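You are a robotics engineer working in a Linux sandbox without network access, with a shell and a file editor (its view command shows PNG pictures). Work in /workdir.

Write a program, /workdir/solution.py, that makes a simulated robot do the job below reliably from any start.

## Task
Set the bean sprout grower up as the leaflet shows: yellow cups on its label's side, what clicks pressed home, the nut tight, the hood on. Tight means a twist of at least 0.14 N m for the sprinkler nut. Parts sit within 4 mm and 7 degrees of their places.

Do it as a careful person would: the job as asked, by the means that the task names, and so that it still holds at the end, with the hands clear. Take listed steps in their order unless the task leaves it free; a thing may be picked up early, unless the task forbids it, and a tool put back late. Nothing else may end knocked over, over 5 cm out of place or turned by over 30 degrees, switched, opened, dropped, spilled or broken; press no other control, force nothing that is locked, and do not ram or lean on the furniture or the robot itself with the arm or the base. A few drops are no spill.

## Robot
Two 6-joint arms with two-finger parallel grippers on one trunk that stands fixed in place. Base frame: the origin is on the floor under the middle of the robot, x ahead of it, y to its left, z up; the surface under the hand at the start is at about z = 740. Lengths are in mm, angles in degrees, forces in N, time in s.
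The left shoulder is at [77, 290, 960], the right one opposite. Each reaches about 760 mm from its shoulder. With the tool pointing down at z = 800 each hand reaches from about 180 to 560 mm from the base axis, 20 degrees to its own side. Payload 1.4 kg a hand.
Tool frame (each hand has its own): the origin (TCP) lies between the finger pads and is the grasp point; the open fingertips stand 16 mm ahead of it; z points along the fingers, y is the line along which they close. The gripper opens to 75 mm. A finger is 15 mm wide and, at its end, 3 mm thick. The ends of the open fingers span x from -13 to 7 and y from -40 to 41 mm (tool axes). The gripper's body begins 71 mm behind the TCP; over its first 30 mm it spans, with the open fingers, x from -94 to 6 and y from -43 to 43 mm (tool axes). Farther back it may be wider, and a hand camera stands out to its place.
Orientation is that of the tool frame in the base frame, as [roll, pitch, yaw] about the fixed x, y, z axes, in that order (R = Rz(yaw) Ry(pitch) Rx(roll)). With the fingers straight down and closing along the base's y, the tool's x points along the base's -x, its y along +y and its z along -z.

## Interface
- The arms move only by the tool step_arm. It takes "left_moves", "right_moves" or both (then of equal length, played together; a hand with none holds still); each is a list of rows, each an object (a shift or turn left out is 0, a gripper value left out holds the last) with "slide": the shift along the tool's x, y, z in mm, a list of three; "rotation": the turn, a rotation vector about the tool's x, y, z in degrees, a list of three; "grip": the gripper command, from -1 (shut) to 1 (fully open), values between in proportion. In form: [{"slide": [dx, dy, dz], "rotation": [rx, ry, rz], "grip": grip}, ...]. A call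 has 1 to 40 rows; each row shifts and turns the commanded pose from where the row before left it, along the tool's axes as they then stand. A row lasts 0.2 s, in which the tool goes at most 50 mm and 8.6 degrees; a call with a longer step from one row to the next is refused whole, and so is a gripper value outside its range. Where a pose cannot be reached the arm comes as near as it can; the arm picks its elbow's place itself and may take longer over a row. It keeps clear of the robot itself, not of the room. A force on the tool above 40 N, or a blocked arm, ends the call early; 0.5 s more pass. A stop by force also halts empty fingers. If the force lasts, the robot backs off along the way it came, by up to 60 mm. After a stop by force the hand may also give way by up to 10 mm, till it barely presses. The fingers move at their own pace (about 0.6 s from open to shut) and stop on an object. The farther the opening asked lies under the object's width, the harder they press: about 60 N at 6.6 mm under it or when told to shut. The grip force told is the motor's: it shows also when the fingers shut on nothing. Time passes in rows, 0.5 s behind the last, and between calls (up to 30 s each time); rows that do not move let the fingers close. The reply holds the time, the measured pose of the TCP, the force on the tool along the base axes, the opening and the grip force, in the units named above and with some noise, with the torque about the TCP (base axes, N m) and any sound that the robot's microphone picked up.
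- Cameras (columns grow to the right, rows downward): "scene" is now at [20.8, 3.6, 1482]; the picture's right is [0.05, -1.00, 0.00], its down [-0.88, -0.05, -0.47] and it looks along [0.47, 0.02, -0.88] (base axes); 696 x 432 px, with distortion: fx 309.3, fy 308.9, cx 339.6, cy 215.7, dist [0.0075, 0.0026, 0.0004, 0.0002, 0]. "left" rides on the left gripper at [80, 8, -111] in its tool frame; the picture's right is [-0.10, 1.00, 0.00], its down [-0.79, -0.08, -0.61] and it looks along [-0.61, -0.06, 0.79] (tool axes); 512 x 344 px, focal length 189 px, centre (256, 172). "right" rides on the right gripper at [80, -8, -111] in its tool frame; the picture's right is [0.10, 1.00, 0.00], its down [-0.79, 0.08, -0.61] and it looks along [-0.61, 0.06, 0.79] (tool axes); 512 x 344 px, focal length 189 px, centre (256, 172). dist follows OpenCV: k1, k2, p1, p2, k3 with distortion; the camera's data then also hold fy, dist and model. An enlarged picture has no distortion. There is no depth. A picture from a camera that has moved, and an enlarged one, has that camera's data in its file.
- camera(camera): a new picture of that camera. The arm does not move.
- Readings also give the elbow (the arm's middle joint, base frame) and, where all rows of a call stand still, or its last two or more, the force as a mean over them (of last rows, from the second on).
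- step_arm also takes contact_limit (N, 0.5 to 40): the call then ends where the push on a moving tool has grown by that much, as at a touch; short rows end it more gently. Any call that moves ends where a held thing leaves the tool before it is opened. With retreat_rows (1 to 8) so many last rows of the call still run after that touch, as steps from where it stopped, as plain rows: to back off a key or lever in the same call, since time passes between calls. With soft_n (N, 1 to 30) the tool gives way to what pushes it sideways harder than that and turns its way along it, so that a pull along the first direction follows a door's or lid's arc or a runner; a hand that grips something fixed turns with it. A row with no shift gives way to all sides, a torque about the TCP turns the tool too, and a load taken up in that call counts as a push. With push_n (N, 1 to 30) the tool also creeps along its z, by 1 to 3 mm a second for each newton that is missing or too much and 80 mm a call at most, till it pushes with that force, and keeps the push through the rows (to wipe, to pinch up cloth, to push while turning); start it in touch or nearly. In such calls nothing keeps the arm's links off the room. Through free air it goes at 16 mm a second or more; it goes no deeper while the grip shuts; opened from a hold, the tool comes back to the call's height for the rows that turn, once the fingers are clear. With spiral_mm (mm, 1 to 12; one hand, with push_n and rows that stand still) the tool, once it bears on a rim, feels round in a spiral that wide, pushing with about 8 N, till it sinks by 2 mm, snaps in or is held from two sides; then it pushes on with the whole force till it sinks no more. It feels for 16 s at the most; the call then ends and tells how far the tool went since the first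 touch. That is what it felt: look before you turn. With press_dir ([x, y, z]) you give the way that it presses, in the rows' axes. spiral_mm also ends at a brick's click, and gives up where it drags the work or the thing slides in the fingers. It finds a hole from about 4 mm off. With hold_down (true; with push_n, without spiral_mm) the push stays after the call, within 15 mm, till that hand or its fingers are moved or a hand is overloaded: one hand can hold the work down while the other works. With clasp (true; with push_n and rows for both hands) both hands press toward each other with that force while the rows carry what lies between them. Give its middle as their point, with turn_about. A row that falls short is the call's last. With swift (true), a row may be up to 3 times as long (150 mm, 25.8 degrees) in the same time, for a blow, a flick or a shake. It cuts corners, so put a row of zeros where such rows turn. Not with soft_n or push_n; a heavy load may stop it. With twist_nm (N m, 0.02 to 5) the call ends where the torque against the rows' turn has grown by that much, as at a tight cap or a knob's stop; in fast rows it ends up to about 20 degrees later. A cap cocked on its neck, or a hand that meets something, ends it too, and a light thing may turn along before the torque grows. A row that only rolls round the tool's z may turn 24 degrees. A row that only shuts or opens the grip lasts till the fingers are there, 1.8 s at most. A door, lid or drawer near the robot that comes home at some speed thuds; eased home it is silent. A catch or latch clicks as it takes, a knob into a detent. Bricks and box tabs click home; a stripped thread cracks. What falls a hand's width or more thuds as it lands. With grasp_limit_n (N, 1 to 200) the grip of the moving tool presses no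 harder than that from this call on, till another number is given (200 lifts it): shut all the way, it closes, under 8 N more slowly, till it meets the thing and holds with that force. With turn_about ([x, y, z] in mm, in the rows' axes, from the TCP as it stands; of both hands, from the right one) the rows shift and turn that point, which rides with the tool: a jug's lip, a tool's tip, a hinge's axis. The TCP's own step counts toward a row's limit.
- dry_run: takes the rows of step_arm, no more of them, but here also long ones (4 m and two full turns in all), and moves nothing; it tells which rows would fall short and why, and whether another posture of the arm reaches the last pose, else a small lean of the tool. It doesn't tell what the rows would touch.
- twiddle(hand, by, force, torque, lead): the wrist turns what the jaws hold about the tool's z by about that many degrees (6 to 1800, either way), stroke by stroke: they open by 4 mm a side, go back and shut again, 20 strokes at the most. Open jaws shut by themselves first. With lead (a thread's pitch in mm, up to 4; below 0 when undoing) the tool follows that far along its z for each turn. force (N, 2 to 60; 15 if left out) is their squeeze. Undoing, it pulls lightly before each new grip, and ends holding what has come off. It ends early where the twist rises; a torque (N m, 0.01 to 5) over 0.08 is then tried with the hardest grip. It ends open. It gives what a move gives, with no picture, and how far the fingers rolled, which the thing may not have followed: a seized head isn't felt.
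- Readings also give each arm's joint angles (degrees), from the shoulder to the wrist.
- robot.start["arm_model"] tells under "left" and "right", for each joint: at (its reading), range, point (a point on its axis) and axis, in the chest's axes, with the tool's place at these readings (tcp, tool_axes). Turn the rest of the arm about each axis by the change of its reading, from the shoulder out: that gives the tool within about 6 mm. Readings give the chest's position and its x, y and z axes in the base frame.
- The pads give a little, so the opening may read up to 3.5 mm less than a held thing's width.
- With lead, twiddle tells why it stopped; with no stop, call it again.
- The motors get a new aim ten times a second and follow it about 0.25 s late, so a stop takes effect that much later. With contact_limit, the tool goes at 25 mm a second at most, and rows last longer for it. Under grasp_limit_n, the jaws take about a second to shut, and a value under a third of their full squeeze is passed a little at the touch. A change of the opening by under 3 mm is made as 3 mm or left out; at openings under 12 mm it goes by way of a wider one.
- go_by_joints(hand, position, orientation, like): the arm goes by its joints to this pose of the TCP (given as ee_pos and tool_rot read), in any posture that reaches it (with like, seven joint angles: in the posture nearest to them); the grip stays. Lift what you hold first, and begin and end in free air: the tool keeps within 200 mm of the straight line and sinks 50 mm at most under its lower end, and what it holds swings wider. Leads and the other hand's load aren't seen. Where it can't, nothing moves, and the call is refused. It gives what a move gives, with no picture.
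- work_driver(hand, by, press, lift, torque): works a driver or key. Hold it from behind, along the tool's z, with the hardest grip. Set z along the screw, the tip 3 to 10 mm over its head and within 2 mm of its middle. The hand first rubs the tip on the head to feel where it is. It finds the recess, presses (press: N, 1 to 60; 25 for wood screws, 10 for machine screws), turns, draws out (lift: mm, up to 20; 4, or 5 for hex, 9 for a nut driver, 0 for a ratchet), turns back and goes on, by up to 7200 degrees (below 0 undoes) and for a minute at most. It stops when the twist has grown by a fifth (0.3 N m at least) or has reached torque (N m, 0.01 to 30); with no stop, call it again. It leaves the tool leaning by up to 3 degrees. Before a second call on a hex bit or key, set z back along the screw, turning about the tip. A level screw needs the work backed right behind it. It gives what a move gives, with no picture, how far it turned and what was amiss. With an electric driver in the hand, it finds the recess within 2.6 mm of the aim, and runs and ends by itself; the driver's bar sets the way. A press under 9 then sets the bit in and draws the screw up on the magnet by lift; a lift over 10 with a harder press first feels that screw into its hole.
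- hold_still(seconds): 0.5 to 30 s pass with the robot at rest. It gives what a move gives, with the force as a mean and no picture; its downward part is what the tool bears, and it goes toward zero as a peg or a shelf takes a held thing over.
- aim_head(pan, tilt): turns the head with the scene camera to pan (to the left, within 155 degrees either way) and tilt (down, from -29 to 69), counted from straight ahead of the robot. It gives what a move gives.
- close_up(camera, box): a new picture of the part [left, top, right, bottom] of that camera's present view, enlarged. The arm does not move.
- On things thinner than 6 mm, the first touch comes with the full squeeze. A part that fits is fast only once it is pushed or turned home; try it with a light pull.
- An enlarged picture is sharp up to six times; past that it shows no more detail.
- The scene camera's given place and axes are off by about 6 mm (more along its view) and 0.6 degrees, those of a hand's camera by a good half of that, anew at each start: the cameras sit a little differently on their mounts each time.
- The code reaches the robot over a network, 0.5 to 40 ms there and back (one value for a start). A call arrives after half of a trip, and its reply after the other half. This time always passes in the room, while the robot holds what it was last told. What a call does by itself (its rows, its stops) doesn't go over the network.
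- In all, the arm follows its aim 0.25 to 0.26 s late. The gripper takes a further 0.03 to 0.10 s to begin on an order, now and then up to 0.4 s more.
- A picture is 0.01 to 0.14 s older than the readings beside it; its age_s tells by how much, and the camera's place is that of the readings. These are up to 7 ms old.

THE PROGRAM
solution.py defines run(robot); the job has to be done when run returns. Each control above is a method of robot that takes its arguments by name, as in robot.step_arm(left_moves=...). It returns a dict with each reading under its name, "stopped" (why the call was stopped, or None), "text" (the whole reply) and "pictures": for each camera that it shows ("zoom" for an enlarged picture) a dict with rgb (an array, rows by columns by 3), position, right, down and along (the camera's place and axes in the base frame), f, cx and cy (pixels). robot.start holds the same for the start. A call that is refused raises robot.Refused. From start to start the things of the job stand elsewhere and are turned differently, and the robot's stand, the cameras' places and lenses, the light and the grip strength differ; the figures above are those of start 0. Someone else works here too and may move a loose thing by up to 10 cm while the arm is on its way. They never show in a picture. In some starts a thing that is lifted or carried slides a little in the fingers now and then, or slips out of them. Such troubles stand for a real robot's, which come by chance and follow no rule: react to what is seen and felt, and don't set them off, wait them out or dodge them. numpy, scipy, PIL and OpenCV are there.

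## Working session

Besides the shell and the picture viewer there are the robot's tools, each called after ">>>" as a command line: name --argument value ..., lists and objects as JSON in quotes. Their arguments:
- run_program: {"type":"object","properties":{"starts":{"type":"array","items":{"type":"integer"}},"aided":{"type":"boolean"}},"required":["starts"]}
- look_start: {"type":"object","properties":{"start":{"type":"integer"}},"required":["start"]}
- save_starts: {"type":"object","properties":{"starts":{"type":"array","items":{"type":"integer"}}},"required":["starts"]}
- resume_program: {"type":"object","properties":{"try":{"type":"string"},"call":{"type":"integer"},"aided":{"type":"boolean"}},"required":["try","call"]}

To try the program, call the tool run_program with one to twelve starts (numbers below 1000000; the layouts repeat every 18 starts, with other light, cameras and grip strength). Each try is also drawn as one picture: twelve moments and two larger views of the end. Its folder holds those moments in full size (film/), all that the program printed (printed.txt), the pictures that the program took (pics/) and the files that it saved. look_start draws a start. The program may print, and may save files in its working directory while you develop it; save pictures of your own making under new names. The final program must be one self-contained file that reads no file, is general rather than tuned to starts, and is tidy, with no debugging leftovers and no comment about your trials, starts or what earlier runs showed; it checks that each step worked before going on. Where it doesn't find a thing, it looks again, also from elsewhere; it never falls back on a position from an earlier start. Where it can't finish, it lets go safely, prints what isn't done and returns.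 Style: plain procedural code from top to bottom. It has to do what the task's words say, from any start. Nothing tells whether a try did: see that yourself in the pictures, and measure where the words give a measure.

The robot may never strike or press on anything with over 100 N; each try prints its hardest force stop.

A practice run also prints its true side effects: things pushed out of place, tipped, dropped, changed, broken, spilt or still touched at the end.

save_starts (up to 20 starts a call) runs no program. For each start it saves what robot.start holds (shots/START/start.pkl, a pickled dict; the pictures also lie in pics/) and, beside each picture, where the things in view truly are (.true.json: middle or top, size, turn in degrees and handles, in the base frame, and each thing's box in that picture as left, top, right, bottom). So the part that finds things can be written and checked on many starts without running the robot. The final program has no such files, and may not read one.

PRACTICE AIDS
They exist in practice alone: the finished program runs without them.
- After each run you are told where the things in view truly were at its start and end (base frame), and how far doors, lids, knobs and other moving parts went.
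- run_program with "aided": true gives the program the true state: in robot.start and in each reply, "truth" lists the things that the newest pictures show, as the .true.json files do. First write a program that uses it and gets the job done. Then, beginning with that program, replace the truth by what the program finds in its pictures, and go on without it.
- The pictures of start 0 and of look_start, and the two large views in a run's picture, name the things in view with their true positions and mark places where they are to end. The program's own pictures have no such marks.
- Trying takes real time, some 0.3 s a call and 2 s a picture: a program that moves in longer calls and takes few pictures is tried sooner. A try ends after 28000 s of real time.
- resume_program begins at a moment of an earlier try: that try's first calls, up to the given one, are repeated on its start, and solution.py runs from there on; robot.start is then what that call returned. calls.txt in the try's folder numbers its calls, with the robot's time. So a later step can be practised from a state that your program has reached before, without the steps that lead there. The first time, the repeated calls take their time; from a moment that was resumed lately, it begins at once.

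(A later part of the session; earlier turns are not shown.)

```bash
cd /workdir && cat src/1_kin.py src/3_parts.py
```

```text
import numpy as np
import cv2
from scipy.optimize import linear_sum_assignment
from scipy.spatial.transform import Rotation

# ---------------------------------------------------------------- poses (mm, degrees)

def turn(axis, deg):
    """Rotation matrices about x, y or z (axis 0, 1, 2), for one angle or an array of them."""
    a = np.radians(np.asarray(deg, float))
    R = np.zeros(a.shape + (3, 3))
    i, j = (axis + 1) % 3, (axis + 2) % 3
    R[..., axis, axis] = 1
    R[..., i, i] = R[..., j, j] = np.cos(a)
    R[..., j, i] = np.sin(a)
    R[..., i, j] = -np.sin(a)
    return R


def frame(p=(0, 0, 0), R=np.eye(3)):
    p, R = np.asarray(p, float), np.asarray(R, float)
    T = np.zeros(np.broadcast_shapes(p.shape[:-1], R.shape[:-2]) + (4, 4))
    T[..., :3, :3], T[..., :3, 3], T[..., 3, 3] = R, p, 1
    return T


def inv(T):
    return np.linalg.inv(T)


def apply(T, points):
    return np.asarray(points, float) @ T[:3, :3].T + T[:3, 3]


def unit(v):
    v = np.asarray(v, float)
    return v / np.maximum(np.linalg.norm(v, axis=-1, keepdims=True), 1e-12)


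def rotvec(R):
    return Rotation.from_matrix(R).as_rotvec(degrees=True)


def rotmat(w):
    return Rotation.from_rotvec(np.array(w, float), degrees=True).as_matrix()


def shifted(T, d):
    return frame(T[..., :3, 3] + d, T[..., :3, :3])


def between(A, B, shares):
    """Poses on the straight way from A to B."""
    s = np.asarray(shares, float)[:, None]
    w = rotvec(A[:3, :3].T @ B[:3, :3])
    return frame(A[:3, 3] + s * (B[:3, 3] - A[:3, 3]), A[:3, :3] @ rotmat(s * w))


def tool_pose(p, yaw, lean):
    """Fingers down and closing level; lean > 0 tips them away from the hand's camera."""
    return frame(p, turn(2, yaw) @ turn(1, 180 - np.asarray(lean, float)))


# ---------------------------------------------------------------- the arms' kinematics

SIDE = {'left': 1, 'right': -1}
UPPER_ARM, FOREARM, WRIST_DROP = 264.0, np.array([245.0, 0, 60.0]), 74.0
WRIST_TO_TCP = np.array([43.8, 0, 166.25])
JOINT_LOW = np.array([-140, -88, 2, -88, -88, -118.0])
JOINT_HIGH = np.array([140, 118, 175, 88, 88, 118.0])


def shoulder(hand):
    return np.array([60.2, 0.1 + 300 * SIDE[hand], 960.0])


def chain(hand, q):
    """The tool's pose, and a point on and the direction of each joint's axis."""
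    q = np.asarray(q, float)
    R1 = turn(2, q[..., 0])
    R4 = R1 @ turn(1, q[..., 1] + q[..., 2] + q[..., 3] - 180)
    R5 = R4 @ turn(0, q[..., 4])
    R = R5 @ turn(2, q[..., 5]) @ turn(1, 180)
    p2 = shoulder(hand) + 20 * R1[..., 0]
    p3 = p2 + UPPER_ARM * (R1 @ turn(1, q[..., 1]))[..., 2]
    p4 = p3 + R1 @ turn(1, q[..., 1] + q[..., 2] - 90) @ FOREARM
    p5 = p4 - WRIST_DROP * R4[..., 2]
    points = np.stack([shoulder(hand) + 0 * p2, p2, p3, p4, p5, p5], -2)
    axes = np.stack([R1[..., 2], R1[..., 1], R1[..., 1], R1[..., 1], R4[..., 0], R5[..., 2]], -2)
    return frame(p5 + R @ WRIST_TO_TCP, R), points, axes


def forward(hand, q):
    return chain(hand, q)[0]


def jacobian(hand, q, point):
    """Motion of a point that rides with the tool (mm) and the tool's turn (rad), per radian of each joint."""
    _, points, axes = chain(hand, q)
    return np.vstack([np.cross(axes, point - points).T, axes.T])


def inverse(hand, T):
    """Joint angles for tool poses, and how much farther the arm could stretch (below 0: out of reach)."""
    R = T[..., :3, :3] @ turn(1, 180)
    w = T[..., :3, 3] - T[..., :3, :3] @ WRIST_TO_TCP - shoulder(hand)
    q1 = np.degrees(np.arctan2(w[..., 1], w[..., 0]))
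    R = turn(2, -q1) @ R
    pitch = np.arctan2(R[..., 0, 2], R[..., 2, 2])
    q5 = np.degrees(np.arcsin(np.clip(-R[..., 1, 2], -1, 1)))
    q6 = np.degrees(np.arctan2(R[..., 1, 0], R[..., 1, 1]))
    out = np.hypot(w[..., 0], w[..., 1]) - 20 + WRIST_DROP * np.sin(pitch)
    up = w[..., 2] + WRIST_DROP * np.cos(pitch)
    fore, span = np.linalg.norm(FOREARM), np.hypot(out, up)
    bend = np.arccos(np.clip((span ** 2 - UPPER_ARM ** 2 - fore ** 2) / (2 * UPPER_ARM * fore), -1, 1))
    q2 = np.degrees(np.arctan2(out, up) - np.arctan2(fore * np.sin(bend), UPPER_ARM + fore * np.cos(bend)))
    q3 = np.degrees(bend + np.arctan2(FOREARM[2], FOREARM[0]))
    return np.stack([q1, q2, q3, np.degrees(pitch) + 180 - q2 - q3, q5, q6], -1), UPPER_ARM + fore - span


# ---------------------------------------------------------------- the parts (origin: middle of the underside)

CORNERS = [(1, 1), (1, -1), (-1, 1), (-1, -1)]
QUARTERS = [frame(R=turn(2, a)) for a in (0, 90, 180, 270)]
BAR = np.array([(5.8, 4), (4.75, 5), (-4.75, 5), (-5.8, 4), (-5.8, -4), (-4.75, -5), (4.75, -5), (5.8, -4)])
SPOKE = loft([np.c_[np.full(8, x), size * BAR + [0, 5]] for x, size in ((11.5, 1), (44, 1), (45, 0.8), (45, 0))], True)
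SHAPES = {
    'robot': block(163, 443, 700, 860),
    'board': block(169, 408.4, -9.5, 0),
    'basket': loft([rounded(142 - inset, 106 - inset, 25 - inset, z) for inset, z in ((20, 0), (0, 0), (0, 80), (3, 80), (3, 3))]),
    'leaflet': block(1, 208, 0, 312),
    'tank': join(square([(0, 0), (92, 0), (92, 37), (85, 37), (85, 48.3), (83.4, 51), (82, 51), (82, 6), (0, 6)]),
                 square([(25, 6), (23.6, 6), (23.6, 13), (21.4, 13), (21.4, 6), (20, 6)]),
                 lathe([(0, 6), (5, 6), (5, 13.7), (3.6, 16.1), (0, 16.1)], at=(0, -48), sides=20),
                 *[block(6, 6, 6, 39.5, (76 * a, 76 * b)) for a, b in CORNERS]),
    'cap': lathe([(4, 8), (5.5, 8), (5.5, 0), (11, 0), (11, 17), (8, 20), (0, 20)]),
    'pump': join(square([(0, 0), (18, 0), (20, 2), (20, 20), (9, 20)]),
                 lathe([(14, 20), (13.1, 20), (13.1, 30), (8.7, 30), (8.7, 18), (0, 18)])),
    'deck': join(square([(78, 0), (79.5, 0), (79.5, 4.5), (78, 4.5)]),
                 lathe([(16, 4.5), (15, 4.5), (15, 30), (8.5, 30), (8.5, 0)]),
                 *[loft([oblong(39.75, 39.75, 0, (39.75 * a, 39.75 * b), 8), ring(26.1, 0, 32, (40 * a, 40 * b), 45),
                         ring(26.1, 4.5, 32, (40 * a, 40 * b), 45), oblong(39.75, 39.75, 4.5, (39.75 * a, 39.75 * b), 8)])
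                   for a, b in CORNERS]),
    'riser': lathe([(0, 0), (8, 0), (8, 82), (3.9, 82), (3.9, 106), (2.9, 107), (0, 107)], sides=24),
    'holder': lathe([(0, 0), (16.1, 0), (16.1, 20), (8.8, 20), (8.8, 0)]),
    'cup': lathe([(0, 0), (23, 0), (25, 11.4), (29.3, 11.4), (29.3, 15.5), (27.3, 15.5), (27.3, 55), (24.1, 55),
                  (24.1, 20), (0, 20)]),
    'weight': join(lathe([(0, 0), (23, 0), (23, 2.5), (0, 2.5)]),
                   lathe([(0, 2.5), (7.1, 2.5), (7.1, 12.6), (9.1, 18.3), (9.1, 27), (5, 30.4), (0, 31)], True, sides=20)),
    'cross': join(lathe([(4.5, 4), (4.5, 0), (13.1, 0), (13.1, 10), (4.5, 10), (4.5, 4)]), *[moved(SPOKE, T) for T in QUARTERS]),
    'nut': join(lathe([(0, 0), (7, 0), (7, 3.6), (15, 3.6), (15, 14.6), (5, 14.6)], sides=10),
                lathe([(5.3, 14.61), (4.3, 14.61), (4.3, 13.6)], sides=20)),
    'hood': join(square([(83, 99.8), (90.5, 99.8), (90.5, 104.8), (81.9, 104.8), (81.9, 99.8), (83, 99.8)]),
                 square([(88, 0), (90.5, 0), (90.5, 11.8), (86.7, 11.8), (86.7, 0), (88, 0)]),
                 lathe([(0, 105), (12.2, 105), (12.2, 115.5), (14, 119.2), (14, 126.5), (7, 128.4), (0, 129)], True)),
}

# Solids to keep clear of: x, y, bottom, top, half length, half width, corner radius, wall (99: filled)
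SOLIDS = {
    'robot': [(0, 0, 0, 860, 163, 445, 0, 999)] + [(60, y, 860, 1015, 61, 61, 61, 99) for y in (300, -300)],
    'table': [(0, 0, -60, 0, 900, 900, 0, 999)],
    'board': [(0, 0, -30, 0, 170, 410, 0, 999)],
    'basket': [(0, 0, 0, 82, 143, 107, 24, 999)],
    'leaflet': [(20, 0, 0, 312, 22, 210, 0, 99)],
    'peg': [(0, 0, 0, 20, 4.5, 4.5, 4.5, 99)],
    'tank': [(0, 0, 0, 37, 92, 92, 0, 10), (0, 0, 0, 51, 85, 85, 0, 3), (0, 0, 0, 6, 92, 92, 0, 99),
             (0, 0, 0, 13, 23.6, 23.6, 0, 2.2)],
    'cap': [(0, 0, 0, 20, 11, 11, 11, 99)],
    'pump': [(0, 0, 0, 20, 20, 20, 0, 99), (0, 0, 20, 30, 13.1, 13.1, 13.1, 99)],
    'deck': [(0, 0, 0, 4.5, 79.5, 79.5, 0, 99), (0, 0, 0, 30, 15, 15, 15, 99)],
    'riser': [(0, 0, 0, 82, 8, 8, 8, 99), (0, 0, 82, 107, 4, 4, 4, 99)],
    'holder': [(0, 0, 0, 20, 16, 16, 16, 99)],
    'cup': [(0, 0, 0, 55, 27.3, 27.3, 27.3, 3.2), (0, 0, 0, 33, 27.3, 27.3, 27.3, 99)],
    'weight': [(0, 0, 0, 3, 23, 23, 23, 99), (0, 0, 0, 31, 9.1, 9.1, 9.1, 99)],
    'cross': [(0, 0, 0, 10, 45, 5.6, 0, 99), (0, 0, 0, 10, 5.6, 45, 0, 99), (0, 0, 0, 10, 13.2, 13.2, 13.2, 99)],
    'nut': [(0, 0, 0, 15, 14.3, 14.3, 14.3, 99)],
    'hood': [(0, 0, 0, 105, 90.5, 90.5, 0, 99), (0, 0, 105, 129, 13.9, 13.9, 13.9, 99)],
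}

# width: between the pads; tips: height of the fingertips on the part; waist: height of the pads to turn it over;
# out: from the part's axis to the pads; facets: the turn from one grip to the next; squeeze: N; free: lift that frees it;
# repeat: turn that leaves it the same; entry: how far above its seat it starts to engage; play: how far off it may come down;
# weight: N
PARTS = {
    'cap': dict(width=22, tips=4, waist=10, out=0, facets=5, squeeze=30, free=10, repeat=5, entry=9.3, play=0.8, weight=0),
    'pump': dict(width=26.2, tips=21, waist=27, out=0, facets=5, squeeze=50, free=10, repeat=90, entry=6.2, play=1.0, weight=0),
    'deck': dict(width=30, tips=9, waist=19, out=0, facets=5, squeeze=50, free=12, repeat=90, entry=11.5, play=1.0, weight=0),
    'riser': dict(width=16, tips=55, waist=55, out=0, facets=5, squeeze=50, free=28, repeat=5, entry=44, play=0.5, weight=0),
    'cup': dict(width=54.6, tips=33, waist=38, out=0, facets=5, squeeze=20, free=10, repeat=5, entry=11.4, play=1.2, weight=0),
    'weight': dict(width=18.2, tips=13, waist=22, out=0, facets=5, squeeze=30, free=10, repeat=5, entry=15, play=0.8, weight=0),
    'cross': dict(width=11.2, tips=-1, waist=6, out=28, facets=90, squeeze=50, free=15, repeat=90, entry=25, play=0.5, weight=0),
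    'nut': dict(width=28.5, tips=3, waist=8.5, out=0, facets=36, squeeze=30, free=10, repeat=1, entry=7.5, play=0.5, weight=0),
    'hood': dict(width=28, tips=112, waist=122, out=0, facets=5, squeeze=60, free=10, repeat=90, entry=14, play=1.0, weight=2.7),
}
CLICKING = ('cap', 'pump', 'riser')

# The fingers' sections: z, far x, outer and inner face (from the pad), near x
FINGER = np.array([(-58, -94, 30, 5, 6), (-45, -65, 20.4, 4, 6), (-30, -45, 14.1, 2, 6), (-15, -28, 7.7, 0.35, 6),
                   (-4.2, -22, 5.5, 0.45, 6), (3, -16, 4.3, 0.25, 6), (11.1, -9, 2.9, 0.35, 6), (16, -7, 2.95, 0.8, 4.2)])


def fingers(width, grow=0.0):
    rings = np.array([[[near + grow, outer + grow, z], [far - grow, inner + 0.5 + grow, z], [far - grow, inner - grow, z],
                       [near - 0.5 + grow, inner - grow, z]] for z, far, outer, inner, near in FINGER[int(grow == 0):]])
    rings = rings + [0, width / 2, grow]
    rings = np.concatenate([rings, np.tile(rings[-1].mean(0), (1, 4, 1))])
    return join(loft(rings, True), loft(rings[:, ::-1] * [1, -1, 1], True))


def hand_balls(hand, width):
    """Balls (x, y, z, radius) that fill the fingers, the gripper, its camera and the wrist."""
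    balls = [(-44, 0, -135, 32), (-44, 0, -166, 55), (-44, 0, -240, 50), (90, 9 * SIDE[hand], -121, 17)]
    balls += [(x, 6 * SIDE[hand], -122, 9) for x in (10, 25, 40, 55, 70)]
    balls += [(x, y, -86, 18) for x in (-80, -56, -32, -8) for y in (-29, 0, 29)]
    for z in (14.2, 9, 3, -4, -12, -22, -33, -45, -58):
        far, outer, near = (np.interp(z, FINGER[:, 0], FINGER[:, k]) for k in (1, 2, 4))
        r = outer / 2 + 0.3
        for x in np.linspace(far + r, near - r, 3 if z > 0 else 4):
            balls += [(x, side * (width / 2 + r), z, r) for side in (1, -1)]
    return np.array(balls)


def part_balls(kind):
    """Small balls on the rims of a part."""
    rims = [oblong(a - 2, b - 2, z, (x, y), 1 + int(max(a, b) / 14)) if corner == 0 else ring(a - 2, z, 8, (x, y))
            for x, y, low, high, a, b, corner, _ in SOLIDS[kind] for z in np.linspace(low + 2, high - 2, 2 + int((high - low) / 40))]
    return np.pad(np.concatenate(rims), ((0, 0), (0, 1)), constant_values=2)


def gaps(poses, balls, things):
    """For each pose of the balls, the least distance to each of the things."""
    points = poses[:, None, :3, 3] + balls[:, :3] @ poses[:, :3, :3].transpose(0, 2, 1)
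    least = np.full((len(poses), len(things)), 99.0)
    for k, thing in enumerate(things):
        p = apply(inv(thing['pose']), points)
        for x, y, low, high, a, b, corner, wall in thing['solids']:
            u, v = np.abs(p[..., 0] - x) - a + corner, np.abs(p[..., 1] - y) - b + corner
            side = np.hypot(np.maximum(u, 0), np.maximum(v, 0)) + np.minimum(np.maximum(u, v), 0) - corner
            side, up = np.maximum(side, -side - wall), np.maximum(p[..., 2] - high, low - p[..., 2])
            gap = np.hypot(np.maximum(side, 0), np.maximum(up, 0)) + np.minimum(np.maximum(side, up), 0)
            least[:, k] = np.minimum(least[:, k], (gap - balls[:, 3]).min(1))
    return least
```

```bash
cd /workdir && cat src/4_arm.py src/5_look.py
```

```text
# ---------------------------------------------------------------- moving the soft arms

ARMS, THINGS, SCENE, HEARD = {}, {}, {}, []
STIFFNESS = np.array([80, 80, 80, 10, 10, 10.0])     # N m per radian
MOST_SAG = np.array([0.3, 1.2, 1.2, 1.2, 0.6, 0.5])     # degrees
UP = np.array([0, 0, 1.0])
PADS = np.array([0, 0, 9.0])                            # the middle of the finger pads in the tool's frame


class Trouble(Exception):
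    """A step did not go as it should."""


def told_pose(reply, hand):
    return frame(reply[hand + '_ee_pos'], Rotation.from_euler('xyz', reply[hand + '_tool_rot'], degrees=True).as_matrix())


def new_arm(robot, hand):
    """q: joints as read; aim: as ordered; sag and band: middle and half width of the lag that friction leaves;
    bias: what the readings of the joints and the arm's place are off by, and spread its covariance;
    astray: the robot may be aiming elsewhere than ordered."""
    T, view = told_pose(robot.start, hand), make_view(robot.start['pictures'][hand])
    q, mount = inverse(hand, T)[0], inv(T) @ view['pose']
    return dict(robot=robot, hand=hand, q=q, aim=q, width=robot.start[hand + '_width'], held=None, grip=None,
                ready=False, astray=True, tried=[],
                sag=np.array([0, -0.2, -0.1, 0, 0, 0]), band=np.array([0.2, 1.3, 0.62, 0.75, 0.55, 0.6]),
                bias=np.zeros(9), spread=np.diag(np.square([1.2, 1.2, 1.2, 2.2, 2.2, 3.5, 6, 6, 4])),
                told_mount=mount, mount=mount, mount_score=0.5, lens=view)


def tool(arm, q=None):
    """Where the tool truly is, at the present or other joint readings."""
    return shifted(forward(arm['hand'], (arm['q'] if q is None else q) + arm['bias'][:6]), arm['bias'][6:])


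def joints(arm, T):
    """The joint readings that bring the tool to these poses or next to them, and the room that is left
    (degrees to a joint's limit; 2 mm of stretch count as one)."""
    q, stretch = inverse(arm['hand'], shifted(T, -arm['bias'][6:]))
    q = q - arm['bias'][:6]
    room = np.minimum(np.minimum(q - JOINT_LOW, JOINT_HIGH - q).min(-1), stretch / 2 - 4)
    return np.clip(q + np.maximum(24 - q[..., 2:3], 0) * [0, -0.5, 1, -0.5, 0, 0], JOINT_LOW, JOINT_HIGH), room


def rates(arm, point, q=None):
    """How a point that rides with the tool moves (mm) and the tool turns (degrees), per degree of each joint."""
    J = jacobian(arm['hand'], (arm['q'] if q is None else q) + arm['bias'][:6], point - arm['bias'][6:])
    return np.vstack([np.radians(J[:3]), J[3:]])


def wind_up(arm, q, point, force):
    """How far the joints' aim has to lead them to put an upward force on a point that rides with the tool."""
    return np.degrees(np.degrees(rates(arm, point, q)[2]) * force / 1000 / STIFFNESS)


def lag(arm, q, push=0):
    """The middle of the joints' lag behind their aim, while the hand bears its load and pushes down."""
    weight = 0 if arm['held'] is None else PARTS[arm['held']['kind']]['weight']
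    return arm['sag'] + wind_up(arm, q, apply(tool(arm, q), PADS), weight - push)


def order(arm, control, **arguments):
    try:
        reply = getattr(arm['robot'], control)(**arguments)
    except arm['robot'].Refused as refusal:
        arm['astray'] = True
        raise Trouble('%s was refused: %s' % (control, refusal))
    for each in ARMS.values():
        each['q'] = inverse(each['hand'], told_pose(reply, each['hand']))[0]
        each['width'], each['twist'] = reply[each['hand'] + '_width'], reply[each['hand'] + '_moment'][2]
        each['squeeze'] = reply[each['hand'] + '_finger_force']
        each['astray'] |= control == 'go_by_joints' or bool(reply['stopped'])       # these reset both arms' aims
    HEARD.extend(word for word in ('pop', 'snap', 'click') if word in str(reply.get('heard')))
    log_reply(arm, control, reply)  #D
    return reply


def relax(arm):
    """Set the arm's aim to where it is. Close to its own body the robot refuses that, and the arm stays astray."""
    arm['aim'] = arm['q'] + lag(arm, arm['q'])
    T = forward(arm['hand'], arm['aim'])
    try:
        order(arm, 'go_by_joints', hand=arm['hand'], position=T[:3, 3].tolist(),
              orientation=Rotation.from_matrix(T[:3, :3]).as_euler('xyz', degrees=True).tolist())
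        arm['astray'] = False
    except Trouble as trouble:
        print('The %s arm stays astray: %s' % (arm['hand'], trouble))


def send(arm, aims, width=None, pressing=False, **how):
    """Order the joints through these aims, and the fingers to a width."""
    rows, pose = [], forward(arm['hand'], arm['aim'])
    for aim in aims:
        step = inv(pose) @ forward(arm['hand'], aim)
        elbow_pace = np.clip((min(aim[2], arm['aim'][2]) - 15) / 6.5, 1.5, 12)      # a stretched arm swings when hurried
        count = 1 + int(max(np.linalg.norm(step[:3, 3]) / 44, np.linalg.norm(rotvec(step[:3, :3])) / 7.6,
                            abs(aim[2] - arm['aim'][2]) / elbow_pace))
        for T in forward(arm['hand'], np.linspace(arm['aim'], aim, count + 1)[1:]):
            step, pose = (inv(pose) @ T).round(9), T
            rows.append(dict(slide=step[:3, 3].tolist(), rotation=rotvec(step[:3, :3]).tolist()))
        arm['aim'] = aim
    if width is not None:
        rows[0]['grip'] = float(np.clip(width / 37.5 - 1, -1, 1))
    # the robot's guard cuts short, without a word, an order that comes too near its body
    arm['astray'] |= gaps(forward(arm['hand'], aims), hand_balls(arm['hand'], arm['width']), named('robot')).min() < 4
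    for k in range(0, len(rows), 40):
        reply = order(arm, 'step_arm', **{arm['hand'] + '_moves': rows[k:k + 40]}, **how)
        if reply['stopped']:
            relax(arm)
            if pressing:
                break
            raise Trouble('the %s arm was stopped: %s' % (arm['hand'], reply['stopped']))
    if not pressing and (np.abs(arm['q'] - arm['aim']) > [5, 5, 5, 9, 9, 9]).any():
        relax(arm)
        raise Trouble('the %s arm fell short' % arm['hand'])


def clicked():
    """Whether the last sound was that of a part going home."""
    return HEARD[-1:] in (['snap'], ['click'])


def popped():
    """Whether the last sound was that of a part coming out."""
    return HEARD[-1:] == ['pop']


def listen_anew():
    if clicked():
        HEARD.clear()


def learn_lag(arm, way):
    miss = np.clip(arm['aim'] - arm['q'] - lag(arm, arm['q']) - way * arm['band'], -1.5, 1.5) * np.abs(way) * (not arm['astray'])
    log_lag(arm, way)  #D
    arm['sag'] = np.clip(arm['sag'] + miss * np.where(np.abs(miss) > 0.35, 0.7, 0.35), -MOST_SAG, MOST_SAG)
    arm['band'] = np.maximum(arm['band'] + 0.1 * np.clip(miss, -0.3, 0.3) * way, 0.1)


def glide(arm, path, rest=2, width=None, free=True, push=0):
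    """Take the joints along a path, each ordered ahead by its lag. free: nothing is touched at the end."""
    q, ahead, aims, run = arm['q'], arm['aim'] - arm['q'], [], np.zeros(6)
    for goal in path:
        way = np.sign(goal - q) * (np.abs(goal - q) > 0.02)
        ahead = np.where(way != 0, lag(arm, goal, push) + way * arm['band'], ahead)
        run = np.where(way * run < 0, 0, run) + goal - q
        aims.append(goal + ahead)
        q = goal
    send(arm, aims + aims[-1:] * rest, width)
    if free:
        learn_lag(arm, np.sign(run) * (np.abs(run) > 0.6))


def straight(arm, T, stride=12, **how):
    """Move the tool along a straight line, stride mm a row."""
    here = tool(arm)
    step = inv(here) @ T
    count = 1 + int(max(np.linalg.norm(step[:3, 3]) / stride, np.linalg.norm(rotvec(step[:3, :3])) / 5))
    path, room = joints(arm, between(here, T, np.arange(1, count + 1) / count))
    if room.min() < -10:
        raise Trouble('out of the %s arm\'s reach' % arm['hand'])
    glide(arm, path, **how)


def settle(arm, T, tolerance=1.5):
    """Move the tool to a pose, and again where the pads come to rest too far off it."""
    for _ in range(4):
        straight(arm, T, 6)
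        miss = apply(inv(T) @ tool(arm), PADS) - PADS
        note('miss', miss)  #D
        if np.abs(miss).max() < tolerance:
            return


def nudge(arm, step):
    """Turn some joints by a little while the others rest; a very small turn gets a run-up, to slide and not stick."""
    way, before, middle = np.sign(step), arm['q'], arm['q'] + lag(arm, arm['q'])
    small = way * (np.abs(step) < 0.45)
    run_up = [middle - small * (arm['band'] + 0.5)] * 2 if small.any() else []
    send(arm, run_up + [middle + step + way * arm['band']] * 4)
    learn_lag(arm, np.where(way != 0, way, np.sign(arm['q'] - before) * (np.abs(arm['q'] - before) > 0.3)))


def press(arm, force):
    """Push straight down through the pads; a force of 0 takes the push off and leaves the load to what it stands on."""
    wind = wind_up(arm, arm['q'], apply(tool(arm), PADS), -force)
    aim = arm['q'] + arm['sag'] + wind + np.clip(4 * wind, -arm['band'], arm['band'])
    send(arm, list(np.linspace(arm['aim'], aim, 4)[1:]) + [aim], pressing=True)


def feel_in(arm):
    """Feel round in a spiral until the held part sinks, and push it on."""
    down = -tool(arm)[2, :3]
    order(arm, 'step_arm', **{arm['hand'] + '_moves': [{}] * 5}, push_n=12, spiral_mm=4, press_dir=down.tolist())
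    relax(arm)


def set_fingers(arm, width, squeeze=200):
    send(arm, [arm['aim']], width, grasp_limit_n=squeeze)


# ---------------------------------------------------------------- finding a way

def in_the_way(arm, *leave_out):
    return [t for t in THINGS.values() if t['kind'] != 'robot' and not any(t is other for other in (arm['held'], *leave_out))]


def clearance(arm, poses, balls, things):
    """For each pose the gaps to the things and, last, to the robot's body as its guard reckons it from the readings."""
    as_read = forward(arm['hand'], joints(arm, poses)[0])
    return np.c_[gaps(poses, balls, things), gaps(as_read, balls, named('robot')) - 6]


def load_balls(arm):
    balls = hand_balls(arm['hand'], arm['width'])
    if arm['held'] is None:
        return balls
    load = part_balls(arm['held']['kind'])
    return np.vstack([balls, np.c_[apply(inv(arm['grip']), load[:, :3]), load[:, 3]]])


def backed_off(arm, T):
    """Joint angles for the pose itself, for poses above it and nearer the shoulder, and with the shoulder raised."""
    inward = np.r_[unit(shoulder(arm['hand'])[:2] - T[:2, 3]), 0]
    q, room = joints(arm, shifted(T, np.array([up * UP + back * inward for up in (0, 35, 70, 110, 150, 200)
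                                                for back in (0, 50, 120, -50)])))
    return np.vstack([q[:1], q[1:][room[1:] > 2], q[0] - np.outer([6, 11, 17], np.eye(6)[1])])


def spaced(arm, corners, stride):
    """Joint angles along the corners, the tool at most stride mm and a few degrees from one to the next."""
    poses, path = tool(arm, np.array(corners)), []
    for a, b, A, B in zip(corners, corners[1:], poses, poses[1:]):
        count = max(np.linalg.norm(B[:3, 3] - A[:3, 3]) / stride, np.linalg.norm(rotvec(A[:3, :3].T @ B[:3, :3])) / 7,
                    np.abs(b - a).max() / 9)
        path += list(np.linspace(a, b, int(np.ceil(count)) + 1)[1:])
    return np.array([corners[0]] + path)


def travel(arm, T, width=None, margin=22):
    """Take the tool to a pose by the shortest of some ways that keep clear of everything."""
    goal, room = joints(arm, T)
    if room < -10:
        raise Trouble('out of the %s arm\'s reach' % arm['hand'])
    if arm['astray']:
        relax(arm)
    balls, things = load_balls(arm), in_the_way(arm)
    if width is not None:
        balls = np.vstack([balls, hand_balls(arm['hand'], width)])
    ends = np.array([tool(arm), T])
    end_gaps = clearance(arm, ends, balls, things)

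    def shortfall(a, b):
        poses = tool(arm, spaced(arm, [a, b], 16))
        away = np.linalg.norm(poses[:, None, :3, 3] - ends[:, :3, 3], axis=2)
        wanted = np.minimum((end_gaps + 0.3 * away[..., None] - 2).min(1), margin)
        return max(0, (wanted - clearance(arm, poses, balls, things)).max())

    outs, ins = backed_off(arm, ends[0]), backed_off(arm, T)
    out_points, in_points = tool(arm, outs)[:, :3, 3], tool(arm, ins)[:, :3, 3]
    length = (np.linalg.norm(out_points - ends[0, :3, 3], axis=1)[:, None] + np.linalg.norm(in_points - T[:3, 3], axis=1)
              + np.linalg.norm(out_points[:, None] - in_points, axis=2))
    lack = np.maximum.outer([shortfall(arm['q'], q) for q in outs], [shortfall(q, goal) for q in ins])
    best, best_cost = None, np.inf
    for k in np.argsort(length + 60 * lack, axis=None)[:150]:
        i, j = np.unravel_index(k, length.shape)
        if length[i, j] + 60 * lack[i, j] >= best_cost:
            break
        lack[i, j] = max(lack[i, j], shortfall(outs[i], ins[j]))
        if length[i, j] + 60 * lack[i, j] < best_cost:
            best, best_cost = (i, j), length[i, j] + 60 * lack[i, j]
    note('travel', arm['hand'], T[:3, 3], 'len %.0f lack %.1f' % (length[best], lack[best]))  #D
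    if lack[best] > margin - 6:
        raise Trouble('no free way for the %s arm' % arm['hand'])
    path = spaced(arm, [arm['q'], outs[best[0]], ins[best[1]], goal], 40 if arm['held'] is None else 28)
    arm['sag'] = arm['sag'] / 2
    glide(arm, [*path[1:-1], *(goal + share * (path[-2:][0] - goal) for share in (0.4, 0.12, 0))], width=width, free=False)
    if arm['astray']:
        relax(arm)


def park(arm):
    T = tool_pose([230, 480 * SIDE[arm['hand']], 1020], 0, 0)
    if np.linalg.norm(tool(arm)[:3, 3] - T[:3, 3]) > 40:
        travel(arm, T)


def park_others(arm):
    for other in ARMS.values():
        if other is not arm:
            park(other)

# ---------------------------------------------------------------- looking with the hand cameras

def close_up(robot, camera, lens, pose, points, margin):
    """An enlarged picture that holds the points with margin mm around them."""
    seen = apply(inv(pose), points)
    seen[:, 2] = np.maximum(seen[:, 2], 30)
    uv, pad, size = pixels(lens, seen), margin * lens['f'] / seen[:, 2:], lens['size']
    low, high = np.clip((uv - pad).min(0), 0, size), np.clip((uv + pad).max(0), 0, size)
    half = size / 2 * max(((high - low) / size).max(), 1 / 6)
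    middle = np.clip((low + high) / 2, half, size - half)
    return robot.close_up(camera=camera, box=np.r_[middle - half, middle + half].round().astype(int).tolist())['pictures']['zoom']


def hand_view(arm, points, margin):
    picture = close_up(arm['robot'], arm['hand'], arm['lens'], tool(arm) @ arm['mount'], points, margin)
    view = make_view(picture)
    arm['q'] = inverse(arm['hand'], view['pose'] @ inv(arm['told_mount']))[0]
    view['pose'] = tool(arm) @ arm['mount']
    return view


def scene_view(points, margin):
    return make_view(close_up(SCENE['robot'], 'scene', SCENE['lens'], SCENE['pose'], points, margin), SCENE['pose'])


def outline(thing):
    return apply(thing['pose'], part_balls(thing['kind'])[:, :3])


def faces_of(things):
    return np.concatenate([np.zeros((0, 3, 3))] + [apply(t['pose'], SHAPES[t['kind']]['faces']) for t in things
                                                   if t['kind'] in SHAPES and t['kind'] != 'board'])


def hand_faces(arm):
    return apply(tool(arm), join(fingers(arm['width'], 0.8), block(50, 52, -101, -58, (-42, 0)))['faces'])


def screens(arm, *wanted):
    """The faces that may hide the wanted things from the hand's camera."""
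    if arm['held'] is not None:
        arm['held']['pose'] = tool(arm) @ inv(arm['grip'])
    others = [t for t in THINGS.values() if not any(t is w for w in wanted)
              and (t['kind'] == 'robot' or np.linalg.norm(t['pose'][:3, 3] - tool(arm)[:3, 3]) < 300)]
    return np.concatenate([hand_faces(arm), faces_of(others)])


def find_mount(arm):
    """Learn from the open fingers where the camera truly sits on the hand."""
    view = hand_view(arm, apply(tool(arm), [[0, -38, 16], [0, 38, 16], [0, 0, -25]]), 10)
    guesses = [tool(arm) @ frame(depth * unit(arm['mount'][:3, 3])) for depth in range(-16, 17, 2)]
    T, score, _ = locate(view, fingers(arm['width']), guesses, 13, [3, 3, 3, 0.25, 0.25, 0.25], keep=len(guesses))
    show('mount', view, [(fingers(arm['width']), T)], None, score, (inv(tool(arm)) @ T)[:3, 3])  #D
    if score > arm['mount_score']:
        arm['mount'], arm['mount_score'] = inv(T) @ view['pose'], score


def bias_rates(arm, T):
    """How a pose seen by the hand's camera changes with the arm's bias, along and about its own axes."""
    H = np.c_[rates(arm, T[:3, 3]), np.eye(6)[:, :3]]
    return np.vstack([T[:3, :3].T @ H[:3], T[:3, :3].T @ H[3:]])


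def sight(arm, view, shape, expected, doubt, blockers, least=0.35, gate=np.inf):
    """Find a shape in the hand's view near its expected pose, and learn the arm's bias from where it shows."""
    doubt = np.asarray(doubt, float)
    spread = arm['spread'] + np.diag(np.square([0.15, 0.2, 0.2, 0.3, 0.3, 0.3, 0.3, 0.3, 0.3]))
    H = bias_rates(arm, expected)
    scatter = H @ spread @ H.T + np.diag(doubt ** 2)
    size = np.sqrt(np.diag(scatter))
    draws = np.random.default_rng(0).multivariate_normal(np.zeros(6), scatter, int(np.clip(4 * size.max() ** 2, 6, 40)))
    guesses = [expected] + [expected @ frame(d[:3], rotmat(d[3:])) for d in draws]
    T, score, info = locate(view, shape, guesses, 6 + 2.5 * size[:3].max(), 1.5 * size, blockers, 2 + len(draws) // 8, 5)
    show('sight', view, [(shape, T)], blockers, score, (inv(expected) @ T)[:3, 3], rotvec((inv(expected) @ T)[:3, :3]), size)  #D
    if score < least:
        return None
    miss = inv(expected) @ T
    noise = np.linalg.inv(info + 1e-4 * np.eye(6)) + np.diag(np.square([0.5, 0.5, 0.5, 0.2, 0.2, 0.2]))
    miss, trust = np.r_[miss[:3, 3], rotvec(miss[:3, :3])], np.linalg.inv(scatter + noise)
    note('chi %.1f' % (miss @ trust @ miss))  #D
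    if miss @ trust @ miss > gate:
        return None
    gain = spread @ H.T @ trust
    arm['bias'] = arm['bias'] - gain @ miss
    arm['spread'] = spread - gain @ H @ spread
    seen, view['pose'] = inv(view['pose']) @ T, tool(arm) @ arm['mount']
    return view['pose'] @ seen


def fitted():
    """The tank, and then all that sits in it."""
    return sorted((t for t in THINGS.values() if t['fitted']), key=lambda t: t['kind'] != 'tank')


def shape_of(group):
    """Things as one shape, in the frame of the first."""
    return join(*[moved(SHAPES[t['kind']], inv(group[0]['pose']) @ t['pose']) for t in group])


def move_along(group, T):
    """Give the first of some things a new pose; the others go with it."""
    shift = T @ inv(group[0]['pose'])
    for thing in group:
        thing['pose'] = shift @ thing['pose']


def sight_grower(arm, around, margin=25):
    """Find the tank with all that is in it."""
    for doubt in ([1, 1, 1, 0.2, 0.2, 0.5], [10, 10, 4, 2, 2, 5]):
        view = hand_view(arm, around, margin)
        T = sight(arm, view, shape_of(fitted()), SCENE['tank'], doubt, screens(arm, *fitted()))
        if T is not None:
            move_along(fitted(), T)
            return view
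    raise Trouble('the %s hand does not see the tank' % arm['hand'])


def heading(T):
    return np.degrees(np.arctan2(T[1, 0], T[0, 0]))


def check_load(arm):
    """See how the held part sits in the fingers; where it is not as it was, seek it more widely."""
    thing, pads = arm['held'], frame([0, 0, 9])
    shape = moved(SHAPES[thing['kind']], inv(pads) @ inv(arm['grip']))
    axis, best = arm['grip'][2, :3], (None, 0)
    for doubt, count in ((1, 5), (4, 40)):
        arm['held']['pose'] = tool(arm) @ inv(arm['grip'])
        view, blockers = hand_view(arm, outline(thing), 4 + 4 * doubt), screens(arm, thing)
        draws = np.random.default_rng(0).normal(size=(count, 3)) * doubt * [1.5, 1.5, 0.5]
        guesses = [tool(arm) @ pads @ frame([0, 0, c], turn(1, a) @ rotmat(b * axis)) for a, b, c in [(0, 0, 0), *draws]]
        F, score, info = locate(view, shape, guesses, 4 * doubt, np.array([1, 0.5, 1, 0.7, 2, 1.5]) * doubt, blockers, 2 + doubt)
        slide = inv(tool(arm) @ pads) @ F
        show('load', view, [(shape, F)], blockers, score, slide[:3, 3], rotvec(slide[:3, :3]), np.sqrt(np.diag(np.linalg.inv(info + 1e-2 * np.eye(6)))), arm['width'], DEV['reply'][arm['hand'] + '_finger_force'])  #D
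        if score > best[1] + 0.03:
            best = slide, score
        if score > 0.55:
            break
    if best[1] < 0.3:
        raise Trouble('the %s is not seen in the fingers' % thing['name'])
    arm['grip'] = arm['grip'] @ pads @ inv(best[0]) @ inv(pads)
    thing['pose'] = tool(arm) @ inv(arm['grip'])
    return view
```

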